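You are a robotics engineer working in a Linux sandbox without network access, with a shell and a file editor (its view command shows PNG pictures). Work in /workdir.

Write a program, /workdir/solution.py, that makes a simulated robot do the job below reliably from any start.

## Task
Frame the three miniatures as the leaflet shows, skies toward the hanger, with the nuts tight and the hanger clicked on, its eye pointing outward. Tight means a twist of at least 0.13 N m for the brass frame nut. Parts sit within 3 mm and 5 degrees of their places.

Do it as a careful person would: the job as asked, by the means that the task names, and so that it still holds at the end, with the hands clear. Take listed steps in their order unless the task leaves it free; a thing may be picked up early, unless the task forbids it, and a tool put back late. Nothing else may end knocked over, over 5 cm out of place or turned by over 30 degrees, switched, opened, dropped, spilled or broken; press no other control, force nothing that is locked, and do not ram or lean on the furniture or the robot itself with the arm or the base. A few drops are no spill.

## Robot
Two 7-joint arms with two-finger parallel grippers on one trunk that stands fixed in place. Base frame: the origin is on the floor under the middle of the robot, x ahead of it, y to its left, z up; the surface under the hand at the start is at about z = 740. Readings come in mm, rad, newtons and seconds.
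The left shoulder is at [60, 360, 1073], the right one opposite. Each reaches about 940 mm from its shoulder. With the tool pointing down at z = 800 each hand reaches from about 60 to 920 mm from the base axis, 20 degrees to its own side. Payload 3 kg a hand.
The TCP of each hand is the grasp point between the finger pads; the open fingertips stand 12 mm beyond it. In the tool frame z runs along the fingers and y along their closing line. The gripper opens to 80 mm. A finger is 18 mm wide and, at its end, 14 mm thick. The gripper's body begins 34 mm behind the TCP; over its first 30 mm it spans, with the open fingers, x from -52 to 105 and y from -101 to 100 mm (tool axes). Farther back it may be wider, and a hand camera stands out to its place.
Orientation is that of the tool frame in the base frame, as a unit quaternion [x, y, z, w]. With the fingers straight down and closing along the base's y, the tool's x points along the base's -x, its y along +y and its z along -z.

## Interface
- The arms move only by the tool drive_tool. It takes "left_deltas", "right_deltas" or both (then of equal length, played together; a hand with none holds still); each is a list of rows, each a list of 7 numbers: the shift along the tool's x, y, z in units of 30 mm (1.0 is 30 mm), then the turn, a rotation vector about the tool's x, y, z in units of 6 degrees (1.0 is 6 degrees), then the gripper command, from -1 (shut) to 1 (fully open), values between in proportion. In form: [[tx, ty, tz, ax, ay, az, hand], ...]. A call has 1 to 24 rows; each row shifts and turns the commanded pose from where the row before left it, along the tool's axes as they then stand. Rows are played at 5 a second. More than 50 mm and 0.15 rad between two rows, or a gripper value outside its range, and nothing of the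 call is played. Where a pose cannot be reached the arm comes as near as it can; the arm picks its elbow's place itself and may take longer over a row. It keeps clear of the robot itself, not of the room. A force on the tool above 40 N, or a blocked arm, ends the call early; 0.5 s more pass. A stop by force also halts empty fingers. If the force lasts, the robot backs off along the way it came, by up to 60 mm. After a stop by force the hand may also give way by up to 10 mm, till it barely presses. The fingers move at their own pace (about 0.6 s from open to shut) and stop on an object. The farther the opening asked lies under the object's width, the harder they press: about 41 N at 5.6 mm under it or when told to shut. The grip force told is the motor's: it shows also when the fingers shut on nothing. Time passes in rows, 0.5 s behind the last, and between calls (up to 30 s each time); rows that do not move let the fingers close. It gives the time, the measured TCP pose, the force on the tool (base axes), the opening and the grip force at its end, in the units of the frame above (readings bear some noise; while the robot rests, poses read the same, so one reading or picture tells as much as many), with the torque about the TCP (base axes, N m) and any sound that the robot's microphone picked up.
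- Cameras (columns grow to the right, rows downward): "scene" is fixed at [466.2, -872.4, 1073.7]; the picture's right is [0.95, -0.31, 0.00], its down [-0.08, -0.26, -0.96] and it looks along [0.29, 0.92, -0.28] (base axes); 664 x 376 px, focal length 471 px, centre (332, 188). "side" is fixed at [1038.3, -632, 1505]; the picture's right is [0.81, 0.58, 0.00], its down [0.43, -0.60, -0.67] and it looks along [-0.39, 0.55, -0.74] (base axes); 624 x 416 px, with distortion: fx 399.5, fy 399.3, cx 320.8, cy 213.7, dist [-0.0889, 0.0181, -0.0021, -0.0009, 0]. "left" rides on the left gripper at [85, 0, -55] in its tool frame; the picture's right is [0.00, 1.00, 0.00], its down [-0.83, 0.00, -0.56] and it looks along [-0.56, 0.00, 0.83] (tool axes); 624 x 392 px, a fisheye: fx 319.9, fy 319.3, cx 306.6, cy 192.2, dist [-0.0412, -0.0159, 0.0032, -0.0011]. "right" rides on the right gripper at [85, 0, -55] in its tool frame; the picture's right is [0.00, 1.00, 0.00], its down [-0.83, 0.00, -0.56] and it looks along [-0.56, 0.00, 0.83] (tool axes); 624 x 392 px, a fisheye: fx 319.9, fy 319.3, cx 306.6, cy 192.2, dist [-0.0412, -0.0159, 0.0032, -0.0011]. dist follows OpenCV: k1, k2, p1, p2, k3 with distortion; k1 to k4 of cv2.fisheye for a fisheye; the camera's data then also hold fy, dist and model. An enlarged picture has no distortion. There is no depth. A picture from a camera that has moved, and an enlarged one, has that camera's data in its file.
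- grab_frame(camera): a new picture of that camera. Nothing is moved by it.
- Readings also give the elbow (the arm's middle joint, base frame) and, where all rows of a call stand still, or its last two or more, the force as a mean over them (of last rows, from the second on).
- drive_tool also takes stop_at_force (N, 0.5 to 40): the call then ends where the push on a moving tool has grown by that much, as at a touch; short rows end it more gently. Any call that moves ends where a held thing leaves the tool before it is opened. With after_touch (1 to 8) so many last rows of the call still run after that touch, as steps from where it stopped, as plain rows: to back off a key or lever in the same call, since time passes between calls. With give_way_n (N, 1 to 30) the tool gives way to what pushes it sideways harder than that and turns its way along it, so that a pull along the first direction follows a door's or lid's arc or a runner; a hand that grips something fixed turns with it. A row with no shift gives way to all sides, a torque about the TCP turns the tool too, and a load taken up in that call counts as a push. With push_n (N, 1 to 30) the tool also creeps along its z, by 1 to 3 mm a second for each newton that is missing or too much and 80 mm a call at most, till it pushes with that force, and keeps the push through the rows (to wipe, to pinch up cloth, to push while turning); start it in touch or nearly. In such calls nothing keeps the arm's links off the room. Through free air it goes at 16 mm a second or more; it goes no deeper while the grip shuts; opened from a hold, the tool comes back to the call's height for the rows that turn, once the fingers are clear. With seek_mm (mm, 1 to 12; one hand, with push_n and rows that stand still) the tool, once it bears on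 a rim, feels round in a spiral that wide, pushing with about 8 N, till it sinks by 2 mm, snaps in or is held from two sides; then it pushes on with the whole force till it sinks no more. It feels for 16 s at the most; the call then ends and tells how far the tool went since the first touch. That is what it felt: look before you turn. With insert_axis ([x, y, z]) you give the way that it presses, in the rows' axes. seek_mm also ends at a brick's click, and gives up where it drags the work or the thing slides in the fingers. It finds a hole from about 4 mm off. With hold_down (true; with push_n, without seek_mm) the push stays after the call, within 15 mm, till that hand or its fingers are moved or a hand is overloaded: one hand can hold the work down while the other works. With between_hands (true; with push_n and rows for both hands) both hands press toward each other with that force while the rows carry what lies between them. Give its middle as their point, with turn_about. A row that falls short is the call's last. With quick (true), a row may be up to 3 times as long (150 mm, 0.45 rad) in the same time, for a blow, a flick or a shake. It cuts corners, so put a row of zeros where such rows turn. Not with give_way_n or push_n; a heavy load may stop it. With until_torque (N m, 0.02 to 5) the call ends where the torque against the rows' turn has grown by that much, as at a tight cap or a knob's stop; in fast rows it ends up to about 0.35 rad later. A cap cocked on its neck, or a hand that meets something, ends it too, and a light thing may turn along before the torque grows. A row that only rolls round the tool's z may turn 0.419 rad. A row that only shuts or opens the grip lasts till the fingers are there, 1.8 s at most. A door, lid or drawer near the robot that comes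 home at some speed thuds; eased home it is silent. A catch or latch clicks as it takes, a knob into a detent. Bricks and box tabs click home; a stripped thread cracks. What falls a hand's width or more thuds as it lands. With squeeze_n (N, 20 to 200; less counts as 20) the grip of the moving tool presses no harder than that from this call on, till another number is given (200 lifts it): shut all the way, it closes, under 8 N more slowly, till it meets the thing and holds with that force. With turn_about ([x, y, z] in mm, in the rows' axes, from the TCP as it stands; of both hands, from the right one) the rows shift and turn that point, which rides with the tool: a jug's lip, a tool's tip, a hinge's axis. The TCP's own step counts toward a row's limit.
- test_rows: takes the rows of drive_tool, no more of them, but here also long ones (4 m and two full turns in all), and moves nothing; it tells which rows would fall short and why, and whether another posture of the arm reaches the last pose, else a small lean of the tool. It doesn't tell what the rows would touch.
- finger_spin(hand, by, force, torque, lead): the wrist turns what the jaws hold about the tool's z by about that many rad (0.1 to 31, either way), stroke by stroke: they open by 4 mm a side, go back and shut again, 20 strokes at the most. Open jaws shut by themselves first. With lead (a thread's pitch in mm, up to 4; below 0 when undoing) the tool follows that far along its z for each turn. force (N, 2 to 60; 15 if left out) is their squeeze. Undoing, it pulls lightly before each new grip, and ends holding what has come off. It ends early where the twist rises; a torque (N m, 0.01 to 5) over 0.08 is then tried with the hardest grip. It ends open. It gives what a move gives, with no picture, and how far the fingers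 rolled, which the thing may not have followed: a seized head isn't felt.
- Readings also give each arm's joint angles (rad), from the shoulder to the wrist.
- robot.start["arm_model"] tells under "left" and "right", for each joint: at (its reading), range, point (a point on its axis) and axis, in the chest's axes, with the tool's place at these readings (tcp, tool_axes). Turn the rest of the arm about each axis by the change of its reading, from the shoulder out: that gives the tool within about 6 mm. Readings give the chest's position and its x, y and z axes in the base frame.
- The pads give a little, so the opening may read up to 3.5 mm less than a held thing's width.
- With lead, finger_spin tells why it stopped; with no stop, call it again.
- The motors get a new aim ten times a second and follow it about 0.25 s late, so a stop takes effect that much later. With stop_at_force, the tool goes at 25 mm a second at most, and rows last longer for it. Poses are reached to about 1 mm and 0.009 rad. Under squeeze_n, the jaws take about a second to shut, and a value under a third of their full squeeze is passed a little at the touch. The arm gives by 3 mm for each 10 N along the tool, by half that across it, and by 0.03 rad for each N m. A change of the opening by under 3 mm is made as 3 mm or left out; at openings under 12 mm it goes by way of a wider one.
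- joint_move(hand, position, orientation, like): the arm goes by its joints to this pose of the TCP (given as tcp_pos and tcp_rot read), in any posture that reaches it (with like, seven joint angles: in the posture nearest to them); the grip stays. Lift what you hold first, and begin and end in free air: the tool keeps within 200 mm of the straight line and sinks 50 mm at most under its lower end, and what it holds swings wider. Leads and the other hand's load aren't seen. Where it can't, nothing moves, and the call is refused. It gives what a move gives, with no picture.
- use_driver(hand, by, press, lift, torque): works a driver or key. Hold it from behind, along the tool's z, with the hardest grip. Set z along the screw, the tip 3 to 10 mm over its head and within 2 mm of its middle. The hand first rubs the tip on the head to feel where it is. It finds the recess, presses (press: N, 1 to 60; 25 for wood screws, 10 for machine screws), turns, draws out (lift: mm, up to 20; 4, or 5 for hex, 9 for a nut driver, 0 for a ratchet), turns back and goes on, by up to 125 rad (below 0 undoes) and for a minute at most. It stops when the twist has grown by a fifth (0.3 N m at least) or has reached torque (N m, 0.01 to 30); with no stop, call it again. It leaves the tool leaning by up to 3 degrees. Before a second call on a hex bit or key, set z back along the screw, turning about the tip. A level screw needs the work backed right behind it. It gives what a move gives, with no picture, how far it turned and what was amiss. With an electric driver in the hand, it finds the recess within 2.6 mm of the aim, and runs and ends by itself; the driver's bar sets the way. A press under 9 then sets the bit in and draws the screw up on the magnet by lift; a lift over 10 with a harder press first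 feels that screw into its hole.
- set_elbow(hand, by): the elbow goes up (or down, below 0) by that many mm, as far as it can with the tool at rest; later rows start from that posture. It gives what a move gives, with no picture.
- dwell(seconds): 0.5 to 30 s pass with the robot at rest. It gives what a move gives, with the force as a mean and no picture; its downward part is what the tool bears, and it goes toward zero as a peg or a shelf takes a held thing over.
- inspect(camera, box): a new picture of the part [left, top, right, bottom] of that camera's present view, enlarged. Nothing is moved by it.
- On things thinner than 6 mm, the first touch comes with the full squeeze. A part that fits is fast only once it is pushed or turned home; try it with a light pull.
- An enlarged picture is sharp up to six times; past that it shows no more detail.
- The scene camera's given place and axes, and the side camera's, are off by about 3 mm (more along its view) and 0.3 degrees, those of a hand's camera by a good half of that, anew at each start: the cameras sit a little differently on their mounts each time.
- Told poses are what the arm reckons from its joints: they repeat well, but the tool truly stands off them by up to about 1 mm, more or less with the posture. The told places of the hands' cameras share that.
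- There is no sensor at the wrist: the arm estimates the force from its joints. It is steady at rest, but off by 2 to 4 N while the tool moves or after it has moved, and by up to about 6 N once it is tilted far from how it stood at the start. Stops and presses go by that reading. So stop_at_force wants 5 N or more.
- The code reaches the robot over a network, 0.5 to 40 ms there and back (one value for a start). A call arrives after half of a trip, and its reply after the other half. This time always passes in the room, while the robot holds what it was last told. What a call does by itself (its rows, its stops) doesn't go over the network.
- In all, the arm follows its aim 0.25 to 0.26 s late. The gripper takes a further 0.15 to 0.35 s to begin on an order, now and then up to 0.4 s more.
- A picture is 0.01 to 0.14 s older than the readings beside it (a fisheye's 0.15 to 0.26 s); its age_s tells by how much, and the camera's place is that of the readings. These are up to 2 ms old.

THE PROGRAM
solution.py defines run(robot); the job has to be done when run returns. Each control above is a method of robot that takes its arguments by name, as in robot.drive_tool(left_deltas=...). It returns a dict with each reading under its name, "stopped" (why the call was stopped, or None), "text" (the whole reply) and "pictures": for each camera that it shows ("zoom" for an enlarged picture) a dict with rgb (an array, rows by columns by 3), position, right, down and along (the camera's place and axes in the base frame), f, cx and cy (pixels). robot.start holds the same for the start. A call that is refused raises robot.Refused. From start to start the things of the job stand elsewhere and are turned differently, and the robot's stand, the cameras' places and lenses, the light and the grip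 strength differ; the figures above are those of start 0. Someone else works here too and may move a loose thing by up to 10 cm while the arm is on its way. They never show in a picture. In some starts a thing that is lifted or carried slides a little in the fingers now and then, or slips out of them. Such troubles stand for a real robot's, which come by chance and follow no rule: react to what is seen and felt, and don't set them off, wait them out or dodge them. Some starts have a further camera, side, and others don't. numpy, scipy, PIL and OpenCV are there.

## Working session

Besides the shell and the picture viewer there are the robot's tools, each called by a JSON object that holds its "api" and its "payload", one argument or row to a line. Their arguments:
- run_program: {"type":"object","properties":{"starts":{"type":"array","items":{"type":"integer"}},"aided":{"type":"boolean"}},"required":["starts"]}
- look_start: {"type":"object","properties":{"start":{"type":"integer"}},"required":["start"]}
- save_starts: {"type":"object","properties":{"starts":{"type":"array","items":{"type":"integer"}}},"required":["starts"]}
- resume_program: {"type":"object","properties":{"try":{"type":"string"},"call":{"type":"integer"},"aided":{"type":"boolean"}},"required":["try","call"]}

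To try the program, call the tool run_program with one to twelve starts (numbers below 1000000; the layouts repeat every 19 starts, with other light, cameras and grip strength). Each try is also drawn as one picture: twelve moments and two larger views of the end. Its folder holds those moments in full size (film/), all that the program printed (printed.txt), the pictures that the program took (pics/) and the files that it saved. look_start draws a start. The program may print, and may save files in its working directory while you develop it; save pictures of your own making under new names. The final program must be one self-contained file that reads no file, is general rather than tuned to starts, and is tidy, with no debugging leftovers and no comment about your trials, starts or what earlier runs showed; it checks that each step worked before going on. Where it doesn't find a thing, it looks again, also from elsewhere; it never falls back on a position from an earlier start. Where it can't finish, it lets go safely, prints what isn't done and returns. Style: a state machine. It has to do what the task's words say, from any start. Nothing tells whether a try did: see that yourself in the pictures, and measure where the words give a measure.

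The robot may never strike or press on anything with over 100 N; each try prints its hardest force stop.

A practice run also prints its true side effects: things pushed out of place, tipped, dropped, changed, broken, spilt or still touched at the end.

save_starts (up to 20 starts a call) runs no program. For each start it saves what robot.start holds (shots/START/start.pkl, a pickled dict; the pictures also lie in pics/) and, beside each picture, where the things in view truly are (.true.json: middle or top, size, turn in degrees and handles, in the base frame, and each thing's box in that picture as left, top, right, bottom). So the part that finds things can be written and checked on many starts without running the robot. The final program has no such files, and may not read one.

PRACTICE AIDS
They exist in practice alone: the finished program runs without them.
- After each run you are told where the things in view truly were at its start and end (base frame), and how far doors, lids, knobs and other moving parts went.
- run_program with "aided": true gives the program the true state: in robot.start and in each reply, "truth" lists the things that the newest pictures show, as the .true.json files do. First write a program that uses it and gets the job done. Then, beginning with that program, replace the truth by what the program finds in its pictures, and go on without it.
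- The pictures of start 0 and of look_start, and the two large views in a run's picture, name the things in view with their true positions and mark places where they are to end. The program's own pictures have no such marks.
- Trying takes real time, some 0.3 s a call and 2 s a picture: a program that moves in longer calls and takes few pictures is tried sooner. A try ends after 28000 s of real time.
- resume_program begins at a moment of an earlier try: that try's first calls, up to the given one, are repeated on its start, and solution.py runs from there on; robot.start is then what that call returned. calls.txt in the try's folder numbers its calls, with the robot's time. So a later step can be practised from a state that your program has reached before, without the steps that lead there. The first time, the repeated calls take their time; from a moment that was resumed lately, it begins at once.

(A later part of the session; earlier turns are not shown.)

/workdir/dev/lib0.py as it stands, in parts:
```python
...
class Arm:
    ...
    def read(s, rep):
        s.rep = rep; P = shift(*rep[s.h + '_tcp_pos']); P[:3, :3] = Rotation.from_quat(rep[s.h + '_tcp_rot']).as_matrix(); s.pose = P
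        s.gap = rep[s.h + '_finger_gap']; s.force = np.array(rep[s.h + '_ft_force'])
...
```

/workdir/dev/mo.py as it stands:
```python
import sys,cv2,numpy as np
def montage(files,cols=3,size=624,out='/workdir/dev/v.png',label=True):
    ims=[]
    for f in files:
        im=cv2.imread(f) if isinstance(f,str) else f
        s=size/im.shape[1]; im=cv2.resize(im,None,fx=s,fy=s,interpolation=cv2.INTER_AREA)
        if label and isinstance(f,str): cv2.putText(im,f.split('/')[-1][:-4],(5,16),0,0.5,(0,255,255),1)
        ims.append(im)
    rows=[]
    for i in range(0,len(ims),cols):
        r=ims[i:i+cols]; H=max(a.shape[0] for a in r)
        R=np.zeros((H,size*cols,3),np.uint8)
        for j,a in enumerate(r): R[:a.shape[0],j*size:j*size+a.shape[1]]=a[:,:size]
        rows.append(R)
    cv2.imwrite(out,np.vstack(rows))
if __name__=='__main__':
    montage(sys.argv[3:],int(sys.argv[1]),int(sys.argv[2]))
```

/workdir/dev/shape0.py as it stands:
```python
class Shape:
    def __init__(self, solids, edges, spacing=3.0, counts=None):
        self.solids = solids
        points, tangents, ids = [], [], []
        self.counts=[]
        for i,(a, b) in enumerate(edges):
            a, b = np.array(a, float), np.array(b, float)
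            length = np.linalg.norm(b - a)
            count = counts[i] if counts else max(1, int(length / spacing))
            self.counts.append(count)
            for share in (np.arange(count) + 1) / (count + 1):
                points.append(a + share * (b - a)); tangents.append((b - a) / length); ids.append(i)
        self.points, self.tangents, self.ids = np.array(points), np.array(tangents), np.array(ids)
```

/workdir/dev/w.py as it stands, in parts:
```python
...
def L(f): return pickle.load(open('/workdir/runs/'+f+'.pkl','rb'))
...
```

{"api": "run_program", "payload": {
  "starts": [15,34,53],
  "aided": true
}}

```text
start 15: the program ran to its end; ended at 1020 s after 439 calls; force stops 2, the hardest at 44 N; side effects: none; picture: runs/008_start15/film.png
truly, at the start (base frame, mm): frame back middle [690.0, 0.0, 763.0], turned -90.0 degrees; pink dawn miniature middle [615.0, 310.0, 754.0], turned -90.0 degrees; cream spacer middle [503.0, 398.0, 754.0], turned -90.0 degrees; clear pane middle [727.0, 398.0, 753.0], turned -90.0 degrees; blue noon miniature middle [615.0, 222.0, 754.0], turned -90.0 degrees; cream spacer middle [504.0, 301.0, 754.0], turned -89.0 degrees; clear pane middle [727.0, 305.0, 753.0], turned -87.0 degrees; orange dusk miniature middle [617.0, 391.0, 754.0], turned -91.0 degrees; cream spacer middle [503.0, 222.0, 754.0], turned -90.0 degrees; clear pane middle [727.0, 222.0, 753.0], turned -90.0 degrees; short frame bar middle [836.0, -261.0, 748.0], turned -86.0 degrees; short frame bar middle [515.0, -442.0, 748.0], turned -77.0 degrees; short frame bar middle [685.0, -309.0, 748.0], turned -90.0 degrees; short frame bar middle [790.0, -374.0, 748.0], turned -96.0 degrees; long frame rail middle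 [467.0, -1.0, 745.0], turned -84.0 degrees; long frame rail middle [560.0, 41.0, 745.0], turned 93.0 degrees
truly, at the end (base frame, mm): frame back middle [687.0, -10.0, 763.0], turned -89.0 degrees; pink dawn miniature middle [670.0, 66.0, 754.0], turned -89.0 degrees; cream spacer middle [671.0, 66.0, 759.0], turned -89.0 degrees; clear pane middle [670.0, 67.0, 762.0], turned -89.0 degrees; blue noon miniature middle [672.0, -10.0, 754.0], turned -89.0 degrees; cream spacer middle [672.0, -10.0, 759.0], turned -89.0 degrees; clear pane middle [672.0, -10.0, 762.0], turned -89.0 degrees; orange dusk miniature middle [673.0, -85.0, 754.0], turned -89.0 degrees; cream spacer middle [672.0, -85.0, 759.0], turned -89.0 degrees; clear pane middle [701.0, 36.0, 765.0], turned -97.0 degrees; short frame bar middle [670.0, 104.0, 764.0], turned -89.0 degrees; short frame bar middle [653.0, 32.0, 774.0], turned -104.0 degrees; short frame bar middle [672.0, -48.0, 765.0], turned -89.0 degrees; short frame bar middle [673.0, -122.0, 764.0], turned -88.0 degrees; long frame rail middle [734.0, -11.0, 773.0], turned -99.0 degrees; long frame rail middle [560.0, 41.0, 745.0], turned 93.0 degrees
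.6 1.2] T [-0.21, 0.26, 0.03] gap 19.5 41.1 stops so far: 1, the hardest at 44 N | stopped in row 9 (right hand): the force on the tool changed by as much as was asked; the commanded pose now lies on the row's line, as far along as the tool got
  above goal [-0.35 -0.5  -3.02]
 spin t 952.7 [723.6 -86.1 794.6] yaw -81.8 F [-0.2 -0.2 -0.1] T [-0.05, 0.07, 0.03] gap 31.6 0.0 stops so far: 1, the hardest at 44 N | fingers rolled: 13.998 | strokes: 7
 spin t 975.9 [724.1 -86.2 793.8] yaw 117.7 F [-0.4 -0.9  1. ] T [-0.04, 0.09, 0.01] gap 32.0 0.0 stops so far: 1, the hardest at 44 N | fingers rolled: 0.489 | strokes: 2 | stopped: the twist at the wrist rose to the torque asked for
  true [('e back', [687.0, -10.0, 763.0], [742.0, 784.0])]
== 19 hanger
 part [ 0.1   0.31 -0.48] 0.9803921568627451
 shut t 990.7 [ 655.7 -226.5  755.3] yaw -86.7 F [-0.9  1.   0.4] T [-0.17, 0.03, -0.01] gap 17.2 41.4 stops so far: 1, the hardest at 44 N
 held [ 1.34  0.09 -1.1 ] [ 0.08  0.82 -0.01] 0.57 [0.4  0.06 0.25 0.18 0.15 0.23]
 tip [ 1.15  2.25 -0.  ] 0.23921415492738976
SHORT right [754.15  -4.77 782.86] stops so far: 1, the hardest at 44 N
SHORT right [753.07  -4.75 782.86] stops so far: 1, the hardest at 44 N
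SHORT right [751.19  -4.97 782.86] stops so far: 1, the hardest at 44 N
SHORT right [751.23  -5.99 782.86] stops so far: 2, the hardest at 44 N | stopped in row 5 (right hand): the force on the tool passed its limit at 40 N (the readings are from after the stop); the commanded pose is now the measured one
SHORT right [751.67  -6.85 782.86] stops so far: 2, the hardest at 44 N
SHORT right [752.11  -7.71 782.86] stops so far: 2, the hardest at 44 N
  settle 5 [-0.85  0.87  7.14] 0.17
 lowered t 1007.6 [753.1  -4.2 790.2] yaw 1.3 F [ 0.1 -0.5  2.4] T [0.01, 0.08, 0.0] gap 16.8 40.9 stops so far: 2, the hardest at 44 N | stopped in row 4 (right hand): the force on the tool changed by as much as was asked; the commanded pose now lies on the row's line, as far along as the tool got
  above goal [-1.05  0.57 21.34]
 push t 1009.2 [753.4  -4.2 790.1] yaw 1.0 F [-3.7 -2.6 11.8] T [-0.05, 0.19, -0.07] gap 16.8 40.9 stops so far: 2, the hardest at 44 N
  above goal [-0.75  0.57 21.24]
 push t 1010.7 [753.8  -4.2 789.9] yaw 0.8 F [-9.1 -5.4 23.6] T [-0.14, 0.3, -0.19] gap 16.8 41.2 stops so far: 2, the hardest at 44 N
  above goal [-0.35  0.57 21.04]
SHORT right [753.8  -4.2 859.9] stops so far: 2, the hardest at 44 N
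  true [('e back', [687.0, -10.0, 763.0], [742.0, 784.0])]

start 34: the program ran to its end; ended at 779 s after 423 calls; force stops 0; side effects: none; picture: runs/008_start34/film.png
truly, at the start (base frame, mm): frame back middle [690.0, 0.0, 763.0], turned -90.0 degrees; pink dawn miniature middle [615.0, 310.0, 754.0], turned -90.0 degrees; cream spacer middle [503.0, 398.0, 754.0], turned -90.0 degrees; clear pane middle [727.0, 398.0, 753.0], turned -90.0 degrees; blue noon miniature middle [615.0, 222.0, 754.0], turned -90.0 degrees; cream spacer middle [504.0, 301.0, 754.0], turned -89.0 degrees; clear pane middle [727.0, 305.0, 753.0], turned -87.0 degrees; orange dusk miniature middle [617.0, 391.0, 754.0], turned -91.0 degrees; cream spacer middle [503.0, 222.0, 754.0], turned -90.0 degrees; clear pane middle [727.0, 222.0, 753.0], turned -90.0 degrees; short frame bar middle [836.0, -262.0, 748.0], turned -86.0 degrees; short frame bar middle [515.0, -442.0, 748.0], turned -77.0 degrees; short frame bar middle [685.0, -309.0, 748.0], turned -90.0 degrees; short frame bar middle [790.0, -374.0, 748.0], turned -96.0 degrees; long frame rail middle [467.0, -1.0, 745.0], turned -84.0 degrees; long frame rail middle [560.0, 41.0, 745.0], turned 93.0 degrees
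truly, at the end (base frame, mm): frame back middle [691.0, -4.0, 763.0], turned -88.0 degrees; pink dawn miniature middle [673.0, 72.0, 754.0], turned -88.0 degrees; cream spacer middle [673.0, 72.0, 759.0], turned -88.0 degrees; clear pane middle [672.0, 71.0, 762.0], turned -88.0 degrees; blue noon miniature middle [675.0, -4.0, 754.0], turned -88.0 degrees; cream spacer middle [676.0, -5.0, 759.0], turned -88.0 degrees; clear pane middle [675.0, -5.0, 762.0], turned -88.0 degrees; orange dusk miniature middle [678.0, -80.0, 754.0], turned -88.0 degrees; cream spacer middle [678.0, -80.0, 759.0], turned -88.0 degrees; clear pane middle [679.0, -80.0, 762.0], turned -88.0 degrees; short frame bar middle [671.0, 109.0, 764.0], turned -88.0 degrees; short frame bar middle [674.0, 33.0, 764.0], turned -88.0 degrees; short frame bar middle [677.0, -42.0, 764.0], turned -88.0 degrees; short frame bar middle [680.0, -118.0, 764.0], turned -88.0 degrees; long frame rail middle [727.0, -3.0, 769.0], turned -88.0 degrees; long frame rail middle [624.0, -6.0, 769.0], turned 92.0 degrees
 1.4] T [0.12, -0.08, -0.01] gap 0.0 22.6 
 held [0. 0. 0.] [-0.  0. -0.] 0.0 [1.  0.5 0.7 0.3 1.  0.3]
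 tip [2.29 1.41 0.  ] 0.3866750061156892
  settle 1 [-0.02  0.07 -0.16] -0.24
 lowered t 690.1 [625.9  75.2 796.3] yaw 0.3 F [ 1.3 -1.3  0.5] T [0.1, 0.05, -0.04] gap 0.0 22.9 stopped in row 9 (right hand): the force on the tool changed by as much as was asked; the commanded pose now lies on the row's line, as far along as the tool got
  above goal [-0.32 -0.13 -3.16]
 spin t 692.2 [625.9  75.3 796.3] yaw 0.3 F [ 1.1 -1.3  0.7] T [0.1, 0.04, -0.04] gap 0.0 22.3 fingers rolled: 0.0 | strokes: 0 | stopped: the jaws are shut, and hold nothing
  true [('e back', [685.0, -3.0, 763.0], [742.0, 784.0])]
== 18 nut
 part [1.05 0.19 0.6 ] 0.9713537377036052
 shut t 702.8 [ 443.8 -265.2  754.4] yaw 0.1 F [ 0.3 -0.1  1.9] T [-0.04, 0.09, -0.05] gap 19.8 32.8 
 held [-0.42 -0.17  0.07] [ 0.   -0.04 -0.  ] 1.0 [0.34 0.04 0.21 0.16 0.23 0.3 ]
 tip [ 1.99 -0.43  0.  ] 0.19366055008261007
  settle 2 [ 0.06  0.21 -0.93] -0.01
 lowered t 715.4 [731.9 -77.1 798.2] yaw 0.6 F [-0.1 -1.6  1.6] T [0.23, 0.21, 0.02] gap 19.8 32.7 stopped in row 6 (right hand): the force on the tool changed by as much as was asked; the commanded pose now lies on the row's line, as far along as the tool got
  above goal [0.66 0.41 0.47]
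 spin t 735.5 [729.7 -77.1 794.8] yaw 90.5 F [ 1.4 -0.7 -0.4] T [-0.04, 0.1, -0.05] gap 5.0 20.5 fingers rolled: 1.571 | strokes: 2 | stopped: the grip shut on nothing
  true [('e back', [691.0, -4.0, 763.0], [742.0, 784.0])]
== 19 hanger
 part [-1.31 -0.73 -0.43] 0.9562902302791225
 shut t 749.9 [ 654.4 -224.5  755. ] yaw -87.5 F [ 0.2 -2.7  0.8] T [0.15, -0.04, 0.04] gap 17.2 32.7 
 held [ 1.22 -0.07  0.17] [0.48 0.47 0.46] 0.89 [0.34 0.05 0.23 0.18 0.1  0.21]
 tip [-0.25 -0.23 -0.01] 0.72
  settle 4 [-0.04 -0.09  0.47] -0.21
 lowered t 766.7 [754.9  -1.3 775. ] yaw -0.5 F [ 2.9 -1.6  3. ] T [0.28, 0.18, -0.07] gap 17.2 32.7 stopped in row 8 (right hand): the force on the tool changed by as much as was asked; the commanded pose now lies on the row's line, as far along as the tool got
  above goal [ 0.26 -0.19  7.77]
 push t 768.3 [755.7  -1.1 767.9] yaw -0.5 F [ 0.5 -3.1  8.7] T [0.21, -0.01, -0.03] gap 17.2 33.3 
  above goal [1.06 0.01 0.67]
 push t 769.8 [756.9  -0.8 765.2] yaw -0.5 F [-3.9 -5.9 22.8] T [0.16, 0.24, -0.01] gap 17.2 33.2 
  above goal [ 2.26  0.31 -2.03]
SHORT right [756.9  -0.8 835.2] 
  true [('e back', [691.0, -4.0, 763.0], [742.0, 784.0])]

start 53: the program ran to its end; ended at 800 s after 427 calls; force stops 0; side effects: none; picture: runs/008_start53/film.png
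truly, at the start (base frame, mm): frame back middle [690.0, 0.0, 763.0], turned -90.0 degrees; pink dawn miniature middle [615.0, 310.0, 754.0], turned -90.0 degrees; cream spacer middle [503.0, 398.0, 754.0], turned -90.0 degrees; clear pane middle [727.0, 398.0, 753.0], turned -90.0 degrees; blue noon miniature middle [615.0, 222.0, 754.0], turned -90.0 degrees; cream spacer middle [504.0, 301.0, 754.0], turned -89.0 degrees; clear pane middle [727.0, 305.0, 753.0], turned -87.0 degrees; orange dusk miniature middle [617.0, 391.0, 754.0], turned -91.0 degrees; cream spacer middle [503.0, 222.0, 754.0], turned -90.0 degrees; clear pane middle [727.0, 222.0, 753.0], turned -90.0 degrees; short frame bar middle [836.0, -262.0, 748.0], turned -86.0 degrees; short frame bar middle [515.0, -442.0, 748.0], turned -77.0 degrees; short frame bar middle [685.0, -309.0, 748.0], turned -90.0 degrees; short frame bar middle [790.0, -374.0, 748.0], turned -96.0 degrees; long frame rail middle [467.0, -1.0, 745.0], turned -84.0 degrees; long frame rail middle [560.0, 41.0, 745.0], turned 93.0 degrees
truly, at the end (base frame, mm): frame back middle [685.0, 0.0, 763.0], turned -89.0 degrees; pink dawn miniature middle [669.0, 76.0, 754.0], turned -89.0 degrees; cream spacer middle [669.0, 76.0, 759.0], turned -89.0 degrees; clear pane middle [669.0, 75.0, 762.0], turned -89.0 degrees; blue noon miniature middle [670.0, 0.0, 754.0], turned -89.0 degrees; cream spacer middle [671.0, -1.0, 759.0], turned -89.0 degrees; clear pane middle [670.0, 0.0, 762.0], turned -89.0 degrees; orange dusk miniature middle [671.0, -76.0, 754.0], turned -89.0 degrees; cream spacer middle [672.0, -76.0, 759.0], turned -89.0 degrees; clear pane middle [671.0, -76.0, 762.0], turned -89.0 degrees; short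 frame bar middle [669.0, 114.0, 764.0], turned -89.0 degrees; short frame bar middle [669.0, 38.0, 764.0], turned -89.0 degrees; short frame bar middle [671.0, -38.0, 764.0], turned -89.0 degrees; short frame bar middle [672.0, -114.0, 764.0], turned -89.0 degrees; long frame rail middle [721.0, 1.0, 769.0], turned -89.0 degrees; long frame rail middle [619.0, -2.0, 769.0], turned 91.0 degrees
 T [0.14, 0.16, 0.01] gap 20.1 31.5 
 held [ 0.03 -0.05  0.38] [-0.07  0.06 -0.  ] 0.97 [0.34 0.04 0.2  0.15 0.22 0.3 ]
 tip [ 0.79  1.51 -0.  ] 0.26042391033195
  settle 1 [ 0.15  0.06 -0.57] -0.16
 lowered t 696.3 [625.3  77.9 799.2] yaw -0.0 F [ 1.1 -2.1  0.5] T [0.12, 0.2, 0.23] gap 20.1 32.0 stopped in row 6 (right hand): the force on the tool changed by as much as was asked; the commanded pose now lies on the row's line, as far along as the tool got
  above goal [0.05 0.26 0.63]
 spin t 714.7 [627.1  78.5 798.2] yaw 119.7 F [-0.6 -1.8  0.6] T [0.19, 0.05, 0.08] gap 12.8 18.8 fingers rolled: 1.047 | strokes: 1 | stopped: the grip shut on nothing
  true [('e back', [686.0, 0.0, 763.0], [742.0, 784.0])]
== 18 nut
 part [1.1  0.27 0.64] 0.915034050346669
 shut t 726.0 [ 441.8 -265.3  755.4] yaw 0.2 F [ 1.7 -1.5  1.8] T [0.09, 0.23, 0.21] gap 19.8 31.2 
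 held [-0.39 -0.25 -0.05] [ 0.04 -0.02 -0.  ] 0.97 [0.36 0.04 0.22 0.16 0.22 0.3 ]
 tip [2.4 1.1 0. ] 0.42462456963678435
  settle 2 [ 0.01  0.09 -0.71] 0.3
 lowered t 738.5 [730.1 -73.8 799.7] yaw 0.7 F [ 0.7 -1.4  1.9] T [0.05, 0.32, 0.18] gap 19.8 32.0 stopped in row 6 (right hand): the force on the tool changed by as much as was asked; the commanded pose now lies on the row's line, as far along as the tool got
  above goal [0.61 0.49 0.89]
 spin t 758.0 [732.1 -73.  797.5] yaw 90.5 F [1.7 0.  1.4] T [-0.08, 0.28, 0.2] gap 12.8 18.3 fingers rolled: 1.571 | strokes: 2 | stopped: the grip shut on nothing
  true [('e back', [685.0, 0.0, 763.0], [742.0, 784.0])]
== 19 hanger
 part [-2.11 -0.54 -0.35] 0.9587771090087549
 shut t 771.9 [ 654.7 -223.3  755.2] yaw -87.4 F [ 0.5 -1.7  2.4] T [0.13, 0.22, 0.17] gap 17.2 32.6 
 held [ 0.75 -0.13  0.71] [-0.2   0.88 -0.1 ] 0.89 [0.33 0.05 0.21 0.17 0.09 0.22]
 tip [-1.74 -0.29  0.  ] 0.24118034580975803
  settle 4 [ 0.02  0.05 -1.21] 0.03
 lowered t 788.1 [753.7   0.3 775.9] yaw 0.1 F [-1.7 -0.1  2.8] T [-0.06, 0.05, 0.16] gap 17.2 31.6 stopped in row 6 (right hand): the force on the tool changed by as much as was asked; the commanded pose now lies on the row's line, as far along as the tool got
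  above goal [0.22 0.05 9.09]
 push t 789.6 [754.5   0.5 776. ] yaw 0.1 F [-3.3 -0.5 10.9] T [-0.12, 0.14, 0.13] gap 17.2 32.6 
  above goal [1.02 0.25 9.19]
 push t 791.1 [758.7   1.3 769.8] yaw 0.0 F [ 3.  -0.1 20.7] T [-0.16, -0.02, 0.08] gap 17.3 31.7 
  above goal [5.22 1.05 2.99]
SHORT right [758.7   1.3 839.8] 
  true [('e back', [685.0, 0.0, 763.0], [742.0, 784.0])]
```

```bash
cd /workdir; for s in 34 53; do echo START $s; grep -E "^==|above|held|frame \[|settle|SHORT|MOVED" runs/008_start$s/printed.txt | sed -n '1,/== 15/p' | sed -E 's/ +/ /g; s/\[0\.[0-9 .]*\]$//' | tr '\n' ' ' | sed 's/==/\n==/g' | cut -c1-330; done; for s in 15 34 53; do echo; grep -E "spin|^== 1[5-9]" runs/008_start$s/printed.txt | sed 's/stops so far[^|]*|//' | cut -c1-200; done; cd runs; python3 ../dev/mo.py 4 450 008_start34/side1{5,5_0,6,6_0,8,8_0,9,9_0}.png 008_start53/side1{5,5_0,9,9_0}.png 008_start15/side1{8,8_0,8_1,6_0}.png
```

```text
START 34

== 0 miniature  held [-0.01 0.25 0.64] [-0.05 0.1 -0.01] 0.91   frame [-0.34 -0.49 -1.37] [-0.06 -0.16 -0.16] 0.96   settle 2 [-0.11 -0.07 0.52] 0.0  above goal [-0.11 -0.17 1.82] 
== 1 miniature  held [0.16 0.19 0.33] [-0.14 -0.02 -0.07] 0.94   frame [ 0.31 -1.25 -1.22] [ 0.06 -0.09 0.33] 0.95   settle 2 [ 0.01 -0.14 -0.08] 0.06  above goal [ 0.21 -0.44 2.92]  settle 3 [ 0.01 -0.13 0.03] 0.06  above goal [-0.79 0.36 2.72]  settle 4 [-0.09 0.15 -0.09] 0.06  above goal [ 0.51 -0.14 11.02] 
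== 2 miniature  held [-0.34 0.01 0.17] [-0.08 0.01 0.35] 0.94   frame [-0.4 -0.25 -1.58] [-0. -0.08 -0.03] 0.97   settle 0 [ 0.23 0.01 -1.05] 0.17  above goal [ 0.43 -0.39 0.85] 
== 3 spacer  held [-0.25 0.18 0.2 ] [-0.07 0.68 -0.06] 0.74   frame [-0.12 -0.32 -1.58] [ 0.06 -0.04 0.12] 0.96   settle 4 [ 0.03 -0.12 0.3 ] -0.5  above goal [ 0.23 -0.12 1.5 ] 
== 4 spacer  held [-0.67 0.22 0.72] [-0.09 0.49 -0.49] 0.77   frame [ 0.08 -0.24 -1.84] [ 0.02 -0.1 0.03] 0.96   settle 1 [-0.01 0.06 1.02] -0.42  above goal [-0.11 -0.34 6.12]  settle 5 [0.09 0.56 0.13] 0.15  above goal [-0.01 0.06 1.72] 
== 5 spacer  held [-0.41 0.41 0.42] [-0.04 0.24 0.27] 0.77   frame [ 0.49 -0. -1.43] [ 0.04 -0.12 0.04] 0.97   settle 0 [-0.04 0.22 -0.33] -0.11  above goal [-0.14 -0.08 2.37]  settle 5 [-0.34 -0.18 0.27] -0.11  above goal [-1.04 -0.28 2.67]  settle 5 [ 0.26 0.02 -0.13] 0.35  above goal [ 1.76 -0.18 7.57] 
== 6 pane  held [0.42 0.24 0.21] [-0.05 0.06 0.05] 0.92   frame [-0.67 -0.16 -1.32] [ 0.21 0.1 -0.03] 0.88   settle 5 [-0.14 -0.35 -0.25] -0.4  above goal [ 0.06 -0.65 1.65] 
== 7 pane  held [0.14 0.24 0.42] [-0.15 -0. -0. ] 0.81   frame [ 0.52 0.48 -1.72] [ 0. -0.2 -0.02] 0.93   settle 2 [ 0.07 0.07 -0.78] -0.16  above goal [ 0.27 -0.33 2.82]  settle 3 [-0.13 0.18 -0.79] 0.3  above goal [-0.83 0.07 2.62]  settle 0 [ 0.07 -0.13 -0.08] -0.16  above goal [ 0.97 -0.03 2.42] 
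== 8 pane  held [ 1.7 -0.06 -0.29] [-0.2 -0.31 -0.13] 0.83   frame [ 0.09 -0.35 -1.47] [ 0.06 -0.12 0.04] 0.96   settle 1 [ 0.04 -0.2 -0.21] -0.13  above goal [ 0.44 -0.1 -0.01] 
== 9 bar  held [-0.28 0.17 0. ] [-0.02 -0.07 -0.13] 0.87   frame [ 0.55 -0.11 -0.87] [ 0.06 -0.02 0.12] 0.88   settle 1 [ 0.05 -0.03 -0.15] -0.09  above goal [ 0.15 -0.03 -0.05] 
== 10 bar  held [ 0.22 0.23 -0.03] [ 0.03 -0.35 0.03] 0.88   frame [ 0.01 0.17 -0.92] [0.15 0.04 0.03] 0.89   settle 5 [-0.06 -0.07 -0.72] 0.17  above goal [ 0.54 -0.07 -1.22] 
== 11 bar  held [ 0.62 0.08 -0.03] [ 0.11 -0.16 0.05] 0.8   frame [-0.12 -0.49 -1.2 ] [0.09 0.05 0. ] 0.93   settle 3 [-0.21 0.06 0.73] -0.05  above goal [-0.01 0.46 -0.67] 
== 12 bar  held [ 0.33 -0.2 0.6 ] [0.09 0.09 0.09] 0.85   frame [-0.38 0.43 -1.01] [-0.01 -0.05 -0.05] 0.85   settle 1 [ 0.14 -0.11 0.93] 0.16  above goal [ 0.24 -0.11 0.13] 
== 13 rail  held [ 0.39 -0.98 2.13] [ 0. -1.52 0.42] 0.7   frame [ 1.11 0.88 -0.77] [0.01 0.1 0.05] 0.98   settle 5 [ 0.27 -0.35 1.95] 0.23  above goal [ 0.87 -0.65 2.05] 
== 14 rail  held [-0.23 -0.8 0.24] [ 0.01 0.15 -0.07] 0.93   frame [-0.68 0.05 -1.31] [ 0.03 -0.28 -0.02] 1.0   settle 0 [-0.04 -0.07 -0.07] 0.22  above goal [ 0.56 -0.17 0.93] 
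== 15 nut 
START 53

== 0 miniature  held [ 0.44 0.25 -0.23] [ 0.06 -0.13 0.04] 0.97   frame [ 0.99 0.05 -1.18] [ 0.09 -0.3 0.04] 0.94   settle 1 [0.04 0.02 0.86] 0.05  above goal [-0.36 0.32 0.96] 
== 1 miniature  held [0.31 0.24 0.23] [-0.16 -0.03 -0.1 ] 0.95   frame [-0.33 0.19 -1.31] [-0.16 -0.1 -0. ] 0.93   settle 5 [ 0.09 -0.02 0.15] -0.07  above goal [ 0.19 -0.02 2.95]  settle 1 [0.09 0.08 0.45] -0.07  above goal [-0.61 -0.32 2.85]  settle 0 [0.09 0.18 0.35] -0.07  above goal [ 0.99 0.28 12.35] 
== 2 miniature  held [0.13 0.04 0.19] [ 0.08 -0.02 0.1 ] 0.95   frame [-0.54 -0.61 -1.05] [ 0.04 -0.34 0.02] 0.88   settle 1 [-0.15 0.02 0.32] 0.47  above goal [ 0.55 -0.18 2.82]  settle 5 [ 0.05 -0.08 -0.28] 0.02  above goal [-0.65 -0.38 2.52]  settle 5 [-0.05 -0.09 0.01] 0.02  above goal [ 1.25 -0.58 11.92] 
== 3 spacer  held [ 0.16 -0.07 -0.78] [-0.01 0.59 0.66] 0.72   frame [ 0.31 0.41 -0.98] [ 0.08 -0.22 0.08] 0.88   settle 3 [-0.1 -0.04 -0.78] -0.22  above goal [ 0.2 -0.14 2.32]  settle 0 [-0.2 0.15 -0.36] -0.22  above goal [-1.2 0.06 2.22]  settle 0 [0.2 0.08 0.31] 0.24  above goal [ 0.7 -0.14 5.42] 
== 4 spacer  held [-0.64 0.05 0.67] [0.01 0.25 0. ] 0.79   frame [-0.56 -0.53 -1.33] [ 0.07 -0.24 -0.01] 0.95   settle 3 [-0.14 0.03 0.18] -0.13  above goal [ 0.06 -0.27 1.58] 
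== 5 spacer  held [-0.44 0.14 0.52] [0.05 0.24 0.25] 0.76   frame [ 0.42 0.12 -0.8 ] [ 0.06 -0.27 0.01] 0.96   settle 1 [-0.17 0.01 0.96] -0.16  above goal [-0.27 0.11 0.76] 
== 6 pane SHORT left [727.66 398.22 832.57]   held [-0.53 -0.29 0.51] [0.28 0.25 0.06] 0.74   frame [ 0.26 -0.03 -0.73] [ 0.42 -0.1 0.07] 0.81   settle 5 [ 0.16 -0.5 -0.47] 0.24  above goal [ 0.06 -0.6 1.03] 
== 7 pane  held [ 0.59 -0. -0.52] [ 0.25 -1.28 0.3 ] 0.76   frame [-0.08 0.04 -1.1 ] [ 0.09 -0.36 -0.06] 0.95   settle 3 [ 0.06 -0.2 -0.66] -0.08  above goal [ 0.16 -0.3 0.94] 
== 8 pane  held [-0.09 0.05 0.61] [0.16 0.13 0.29] 0.74   frame [-0.27 0. -0.76] [ 0.15 -0.25 0.01] 0.95   settle 3 [-0.09 0.03 0.38] 0.18  above goal [ 0.11 -0.47 3.38]  settle 1 [-0.19 0.03 -0.32] -0.28  above goal [-0.69 -0.27 3.48]  settle 2 [ 0.11 0.13 -0.43] 0.18  above goal [ 1.21 -0.47 3.38] 
== 9 bar  held [ 0.26 -0.19 0.52] [ 0.03 0.14 -0.24] 0.9   frame [-0.39 -0.74 -1.14] [ 0.15 -0.14 -0.01] 0.86   settle 3 [-0.21 -0.1 0.44] -0.15  above goal [-0.01 -0.3 -0.36] 
== 10 bar  held [-0.53 0.06 -0.31] [-0.03 -0.42 0.18] 0.81   frame [-0.23 0.97 -1.16] [ 0.1 -0.22 -0.04] 0.91   settle 5 [0.33 0.18 1.5 ] -0.18  above goal [-0.17 0.18 -0. ] 
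== 11 bar  held [ 0.11 0.02 -0.18] [ 0.1 -0.52 0.26] 0.79   frame [ 0.12 -0.85 -0.97] [ 0.18 -0.31 0.03] 0.96   settle 2 [ 0.04 -0.17 1.9 ] 0.28  above goal  
== 12 bar  held [-0.12 -0.2 0.7 ] [ 0.01 0.02 -0.05] 0.86   frame [-0.26 0.37 -0.88] [ 0.13 -0.26 -0.03] 0.87   settle 3 [ 0.16 -0.06 2.9 ] 0.15  above goal [ 0.06 -0.16 1.7 ] 
== 13 rail  held [-0.54 -1.33 0.4 ] [ 0.02 -0.3 -0.07] 0.9   frame [ 1.71 1.01 -0.2 ] [ 0.22 -0.02 0.02] 0.89   settle 2 [ 0.23 -0.07 3.77] -0.07  above goal  
== 14 rail  held [-0.24 -1.15 0.28] [ 0.06 -0.2 0.02] 0.92   frame [-0.36 -0.17 -0.62] [ 0.16 -0.21 0.03] 0.99   settle 3 [0.08 0.2 2.87] -0.34  above goal [ 0.18 -0.1 0.47] 
== 15 nut 

== 15 nut
 spin t 494.2 [726.5  66.3 804.4] yaw 120.7 F [ 0.6 -1.1 -0.3] T [0.1, 0.06, -0.01] gap 0.0 0.1  fingers rolled: 1.047 | strokes: 1 | stopped: the grip shut on nothing
== 16 nut
 spin t 577.5 [622.6 -85.3 792.7] yaw -100.3 F [-0.6  0.   0.4] T [-0.12, -0.14, 0.03] gap 32.4 0.0  fingers rolled: 17.453 | strokes: 7
 spin t 637.6 [621.9 -86.1 789.9] yaw -100.9 F [-0.1  0.3  0. ] T [-0.22, -0.02, 0.09] gap 32.4 0.2  fingers rolled: 15.708 | strokes: 6
 spin t 679.9 [623.  -86.  789.4] yaw 34.7 F [0.6 0.1 0.2] T [-0.09, 0.11, -0.02] gap 32.0 0.1  fingers rolled: 4.555 | strokes: 5 | stopped: the twist at the wrist rose to the torque asked for
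== 17 nut
 spin t 768.3 [620.2  65.4 793.3] yaw -80.2 F [ 0.8  0.1 -0.9] T [-0.04, 0.16, 0.07] gap 32.4 0.1  fingers rolled: 17.104 | strokes: 6
 spin t 828.7 [620.   65.1 790.9] yaw -80.8 F [-0.5  0.  -0.3] T [-0.07, -0.03, 0.11] gap 32.4 0.0  fingers rolled: 15.708 | strokes: 6
 spin t 862.9 [619.7  65.3 789.6] yaw 43.2 F [-0.9 -0.3 -1.1] T [0.02, -0.12, 0.09] gap 32.8 0.0  fingers rolled: 4.992 | strokes: 4 | stopped: the twist at the wrist rose to the torque asked for
== 18 nut
 spin t 952.7 [723.6 -86.1 794.6] yaw -81.8 F [-0.2 -0.2 -0.1] T [-0.05, 0.07, 0.03] gap 31.6 0.0  fingers rolled: 13.998 | strokes: 7
 spin t 975.9 [724.1 -86.2 793.8] yaw 117.7 F [-0.4 -0.9  1. ] T [-0.04, 0.09, 0.01] gap 32.0 0.0  fingers rolled: 0.489 | strokes: 2 | stopped: the twist at the wrist rose to the torque asked for
== 19 hanger

== 15 nut
 spin t 528.8 [723.8  73.7 791.7] yaw -70.5 F [ 0.8 -0.8  0.9] T [0.07, 0.11, -0.03] gap 32.0 0.0 fingers rolled: 16.93 | strokes: 6
 spin t 588.7 [722.6  73.7 789.1] yaw -70.6 F [-0.9 -1.6 -0.4] T [0.09, -0.04, -0.07] gap 32.0 0.0 fingers rolled: 15.708 | strokes: 6
 spin t 622.9 [722.5  73.9 788.8] yaw 49.7 F [-0.2 -2.9  0.2] T [0.35, -0.06, -0.1] gap 32.0 0.1 fingers rolled: 4.992 | strokes: 4 | stopped: the twist at the wrist rose to the torque asked for
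== 16 nut
 spin t 667.8 [628.1 -79.6 797.1] yaw 80.5 F [0.7 0.4 1.5] T [-0.02, 0.04, 0.03] gap 12.9 19.4 fingers rolled: 1.745 | strokes: 2 | stopped: the grip shut on nothing
== 17 nut
 spin t 692.2 [625.9  75.3 796.3] yaw 0.3 F [ 1.1 -1.3  0.7] T [0.1, 0.04, -0.04] gap 0.0 22.3 fingers rolled: 0.0 | strokes: 0 | stopped: the jaws are shut, and hold nothing
== 18 nut
 spin t 735.5 [729.7 -77.1 794.8] yaw 90.5 F [ 1.4 -0.7 -0.4] T [-0.04, 0.1, -0.05] gap 5.0 20.5 fingers rolled: 1.571 | strokes: 2 | stopped: the grip shut on nothing
== 19 hanger

== 15 nut
 spin t 538.5 [725.8  76.5 794.6] yaw -69.9 F [-2.3 -0.9  1.7] T [-0.03, -0.09, 0.0] gap 32.0 0.0 fingers rolled: 16.93 | strokes: 6
 spin t 598.4 [723.9  77.  792.6] yaw -70.5 F [-2.  -0.9  0.6] T [-0.04, -0.08, 0.02] gap 31.9 0.1 fingers rolled: 15.708 | strokes: 6
 spin t 632.5 [722.4  77.3 792. ] yaw 49.0 F [-3.5 -0.1  2.6] T [-0.05, -0.25, 0.0] gap 32.0 0.0 fingers rolled: 5.009 | strokes: 4 | stopped: the twist at the wrist rose to the torque asked for
== 16 nut
 spin t 673.8 [625.3 -76.8 796.6] yaw 80.0 F [-0.1 -1.2  0.5] T [0.06, 0.11, 0.08] gap 0.2 0.0 fingers rolled: 1.745 | strokes: 2 | stopped: the grip shut on nothing
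== 17 nut
 spin t 714.7 [627.1  78.5 798.2] yaw 119.7 F [-0.6 -1.8  0.6] T [0.19, 0.05, 0.08] gap 12.8 18.8 fingers rolled: 1.047 | strokes: 1 | stopped: the grip shut on nothing
== 18 nut
 spin t 758.0 [732.1 -73.  797.5] yaw 90.5 F [1.7 0.  1.4] T [-0.08, 0.28, 0.2] gap 12.8 18.3 fingers rolled: 1.571 | strokes: 2 | stopped: the grip shut on nothing
== 19 hanger
```

View /workdir/dev/v.png

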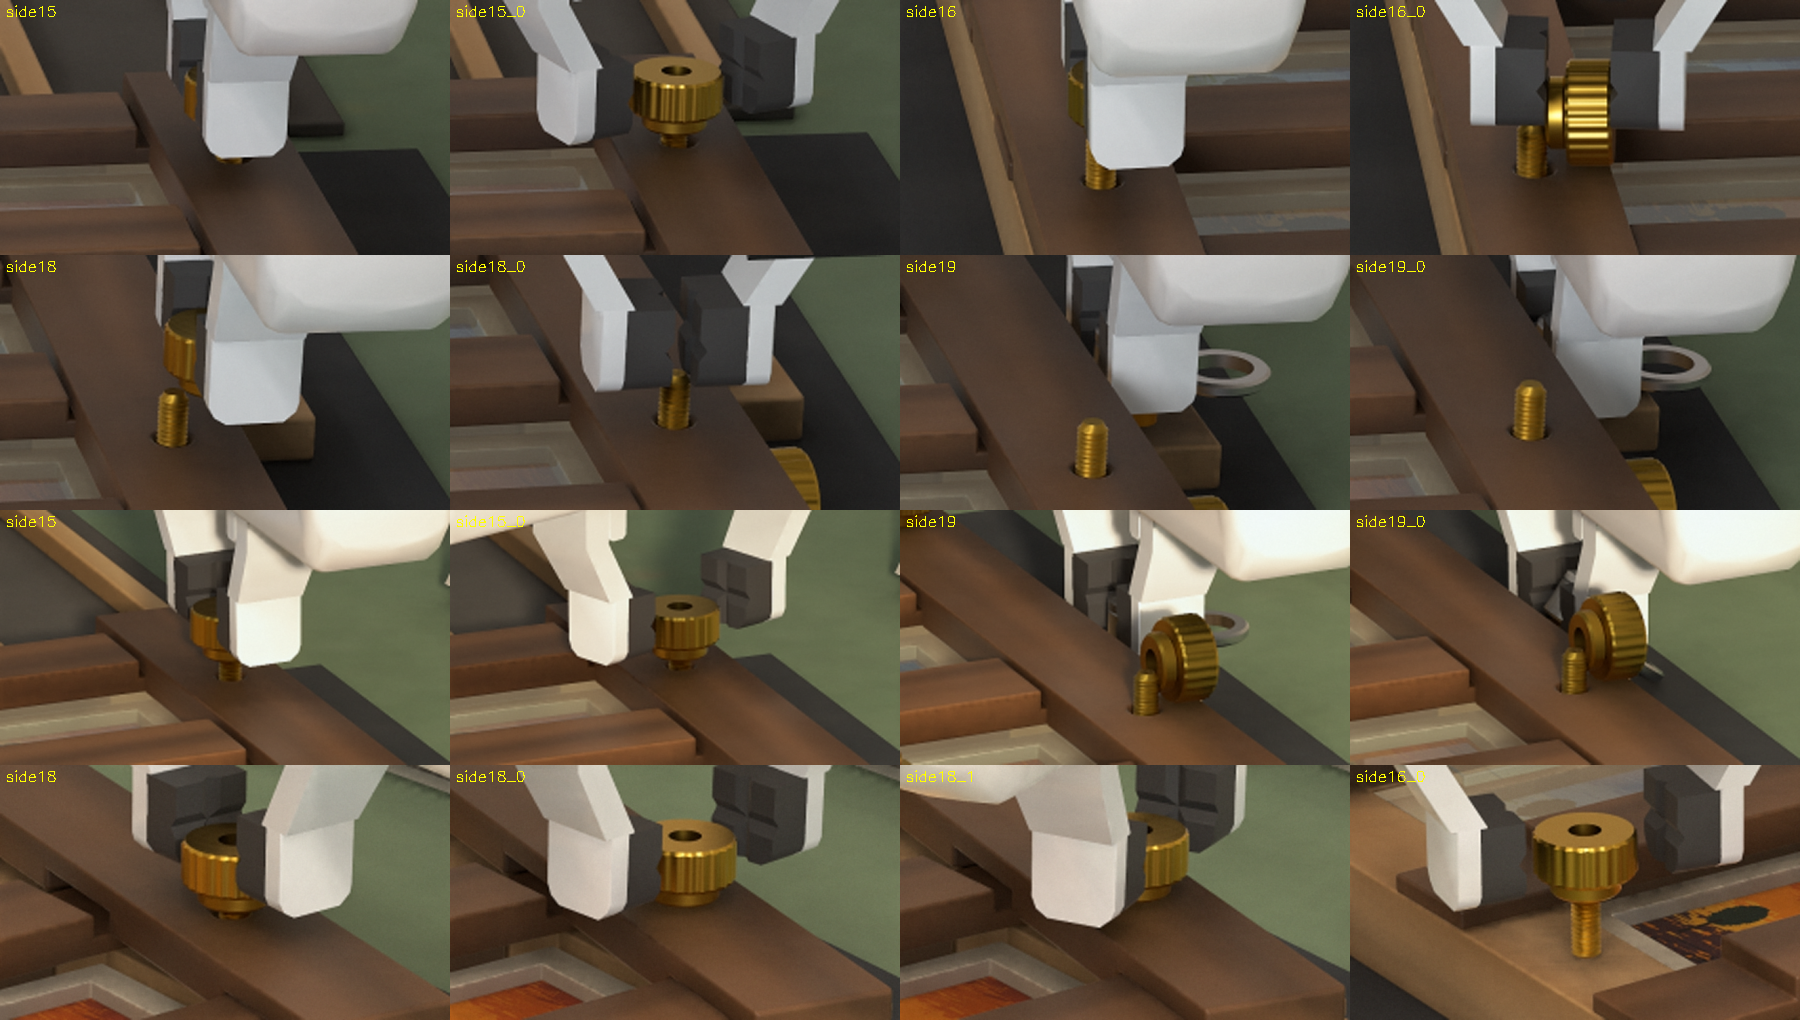

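```bash
cd /workdir
sed -n '/== 8 /,/== 9 /p;/== 14 /,/== 16 /p' runs/008_start15/printed.txt | grep -E "==|part|shut|held|MOVED|SHORT|frame" | cut -c1-170; sed -n '/== 17 /,/== 18 /p' runs/008_start34/printed.txt | head -4| cut -c1-170; sed -n '/== 13 /,/== 14 /p' runs/007_start15/printed.txt | head -7| cut -c1-170; for s in 34 72; do sed -n '/== 14 /,$p' runs/007_start$s/printed.txt | head -7| cut -c1-170; done; grep -h -i -E "sound|heard|click|thud|left the|slip" runs/00[78]_start*/printed.txt | cut -c1-300 | head
```

```text
== 8 pane
 part [-0.07 -0.14 -1.47] 0.8109756097560976
 shut t 230.9 [726.2 222.6 762.8] yaw 0.3 F [-1.   2.4  1.7] T [-0.08, -0.24, -0.26] gap 54.6 41.0 
SHORT left [675.04 -76.16 817.6 ] stopped in row 7 (left hand): the held thing left the tool; the commanded pose is now the measured one
 held [-1.05 -0.05 -1.85] [ 0.01 -2.68  0.1 ] 0.4 [0.14 0.09 0.27 0.26 0.52 0.17]
 frame [-0.69 -1.28 -0.3 ] [ 0.19  0.23 -0.09] 0.85 [0.03 0.07 0.09 0.05 0.06 0.02]
== 9 bar
== 14 rail
 part [-0.05  0.77 -1.11] 0.9849056603773585
 shut t 426.2 [558.   40.5 769.2] yaw 93.3 F [-0.7 -0.4 -1.2] T [0.0, -0.01, 0.06] gap 0.0 30.1 
 held [-1.08 -0.02 -1.44] [0.  2.1 0.2] 0.53 [0.17 0.06 0.24 0.3  0.2  0.04]
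 frame [ 0.   -0.25 -1.4 ] [-0.01 -0.38  0.14] 0.84 [0.12 0.51 0.21 0.26 0.18 0.15]
== 15 nut
 part [1.74 0.65 0.42] 0.9857625650615608
 shut t 458.6 [ 548.8 -138.4  753.6] yaw 0.1 F [-0.2 -1.7  1.4] T [0.07, -0.09, 0.03] gap 19.9 40.8 
 held [-0.36 -0.03  0.24] [ 0.62  2.58 -0.01] 1.0 [0.34 0.04 0.18 0.14 0.19 0.3 ]
SHORT right [727.19  66.35 800.99] 
SHORT right [725.74  64.55 800.99] 
SHORT right [725.57  63.55 800.99] 
SHORT right [725.97  63.98 800.99] 
SHORT right [726.52  64.58 800.99] stops so far: 1, the hardest at 44 N | stopped in row 5 (right hand): the force on the tool passed its limit at 44 N (the readings are 
SHORT right [726.27  65.66 800.99] stops so far: 1, the hardest at 44 N
 spin t 494.2 [726.5  66.3 804.4] yaw 120.7 F [ 0.6 -1.1 -0.3] T [0.1, 0.06, -0.01] gap 0.0 0.1 stops so far: 1, the hardest at 44 N | fingers rolled: 1.047 | strokes: 1 
== 16 nut
== 17 nut
 part [ 0.2   3.14 -0.16] 0.17548253639840822
 shut t 678.6 [ 579.3 -300.6  755.3] yaw 0.1 F [-0.9 -1.5  1.4] T [0.12, -0.08, -0.01] gap 0.0 22.6 
 held [0. 0. 0.] [-0.  0. -0.] 0.0 [1.  0.5 0.7 0.3 1.  0.3]
== 13 rail
SHORT right [467.   -1.  863.5] 
 part [ 0.01  0.37 -1.49] 0.9808429118773946
 down t 505.6 [466.5  -1.4 752.5] yaw 96.0 F [0.4 0.3 0.8] T [-0.13, 0.06, -0.05] gap 37.8 0.0 
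 shut t 507.5 [466.4  -1.5 752.6] yaw 96.0 F [0.1 0.5 1.1] T [-0.15, -0.03, 0.07] gap 29.6 24.6 
 lift t 508.8 [466.6  -1.5 802.1] yaw 96.0 F [-0.8  0.1  0. ] T [-0.09, -0.14, 0.01] gap 29.6 24.7 
SHORT right [726.    0.  820.9] stopped in row 3 (right hand): the held thing left the tool; the commanded pose is now the measured one
== 14 rail
 part [ 1.17 -0.65 -1.03] 0.9888475836431226
 down t 554.0 [559.8  39.9 754.4] yaw 94.3 F [ 0.3 -1.7  1.6] T [0.11, 0.04, 0.02] gap 37.0 0.1 stops so far: 2, the hardest at 45 N | stopped in row 5 (right hand): the 
 shut t 555.3 [559.9  39.8 754.4] yaw 94.3 F [ 0.5 -1.4  1.4] T [0.07, 0.02, 0.0] gap 29.4 33.2 stops so far: 2, the hardest at 45 N
 lift t 556.6 [559.   39.8 804.1] yaw 94.3 F [ 0.3 -2.3 -2.8] T [0.29, 0.12, -0.02] gap 29.4 33.0 stops so far: 2, the hardest at 45 N
 over t 558.1 [623.7  -0.3 820.8] yaw 89.8 F [ 0.4 -0.4 -0.3] T [-0.11, 0.02, -0.07] gap 29.4 33.3 stops so far: 2, the hardest at 45 N
 held [-0.52 -0.87  0.6 ] [-0.08 -0.05  0.2 ] 0.95 [0.07 0.09 0.11 0.74 0.1  0.03]
== 14 rail
 part [ 0.09 -1.48 -1.49] 0.9811320754716981
SHORT right [561.48  41.17 772.01] 
 down t 555.1 [561.8  41.1 753.5] yaw 93.4 F [-1.1  0.3  3.5] T [-0.2, 0.04, 0.13] gap 36.7 0.1 
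 shut t 556.9 [562.1  40.9 753.5] yaw 93.2 F [-0.4 -0.2  4. ] T [-0.22, 0.19, 0.1] gap 29.3 28.7 
 lift t 558.2 [562.1  41.1 802.5] yaw 93.2 F [-0.1  0.9  0. ] T [-0.2, 0.13, -0.04] gap 29.3 28.6 
 over t 559.7 [624.2  -0.4 821.7] yaw 90.2 F [-0.4  0.2  0.9] T [-0.15, 0.07, 0.03] gap 29.3 28.7 
SHORT right [726.    0.  820.9] stopped in row 3 (right hand): the held thing left the tool; the commanded pose is now the measured one
 over t 509.7 [542.9  -1.5 807.5] yaw 94.3 F [-0.3  0.   0.4] T [-0.14, -0.12, 0.01] gap 23.4 0.0 stopped in row 3 (right hand): the held thing left the tool; the commanded pose is now the measured one
SHORT left [675.04 -76.16 817.6 ] stopped in row 7 (left hand): the held thing left the tool; the commanded pose is now the measured one
```

```bash
cd /workdir; cat > dev/t.py <<'E'
exec(open('/workdir/dev/w.py').read())
ims=[L(f'008_start{n}')['rgb'][...,::-1] for n in ('34/16b','53/18b','34/19b','53/19b','34/14sf','34/14bf','34/16bf','34/endf','34/14c','34/19d','53/7d','53/7b')]
montage(ims,4,480)
E
python3 dev/t.py
```

```text
(no output)
```

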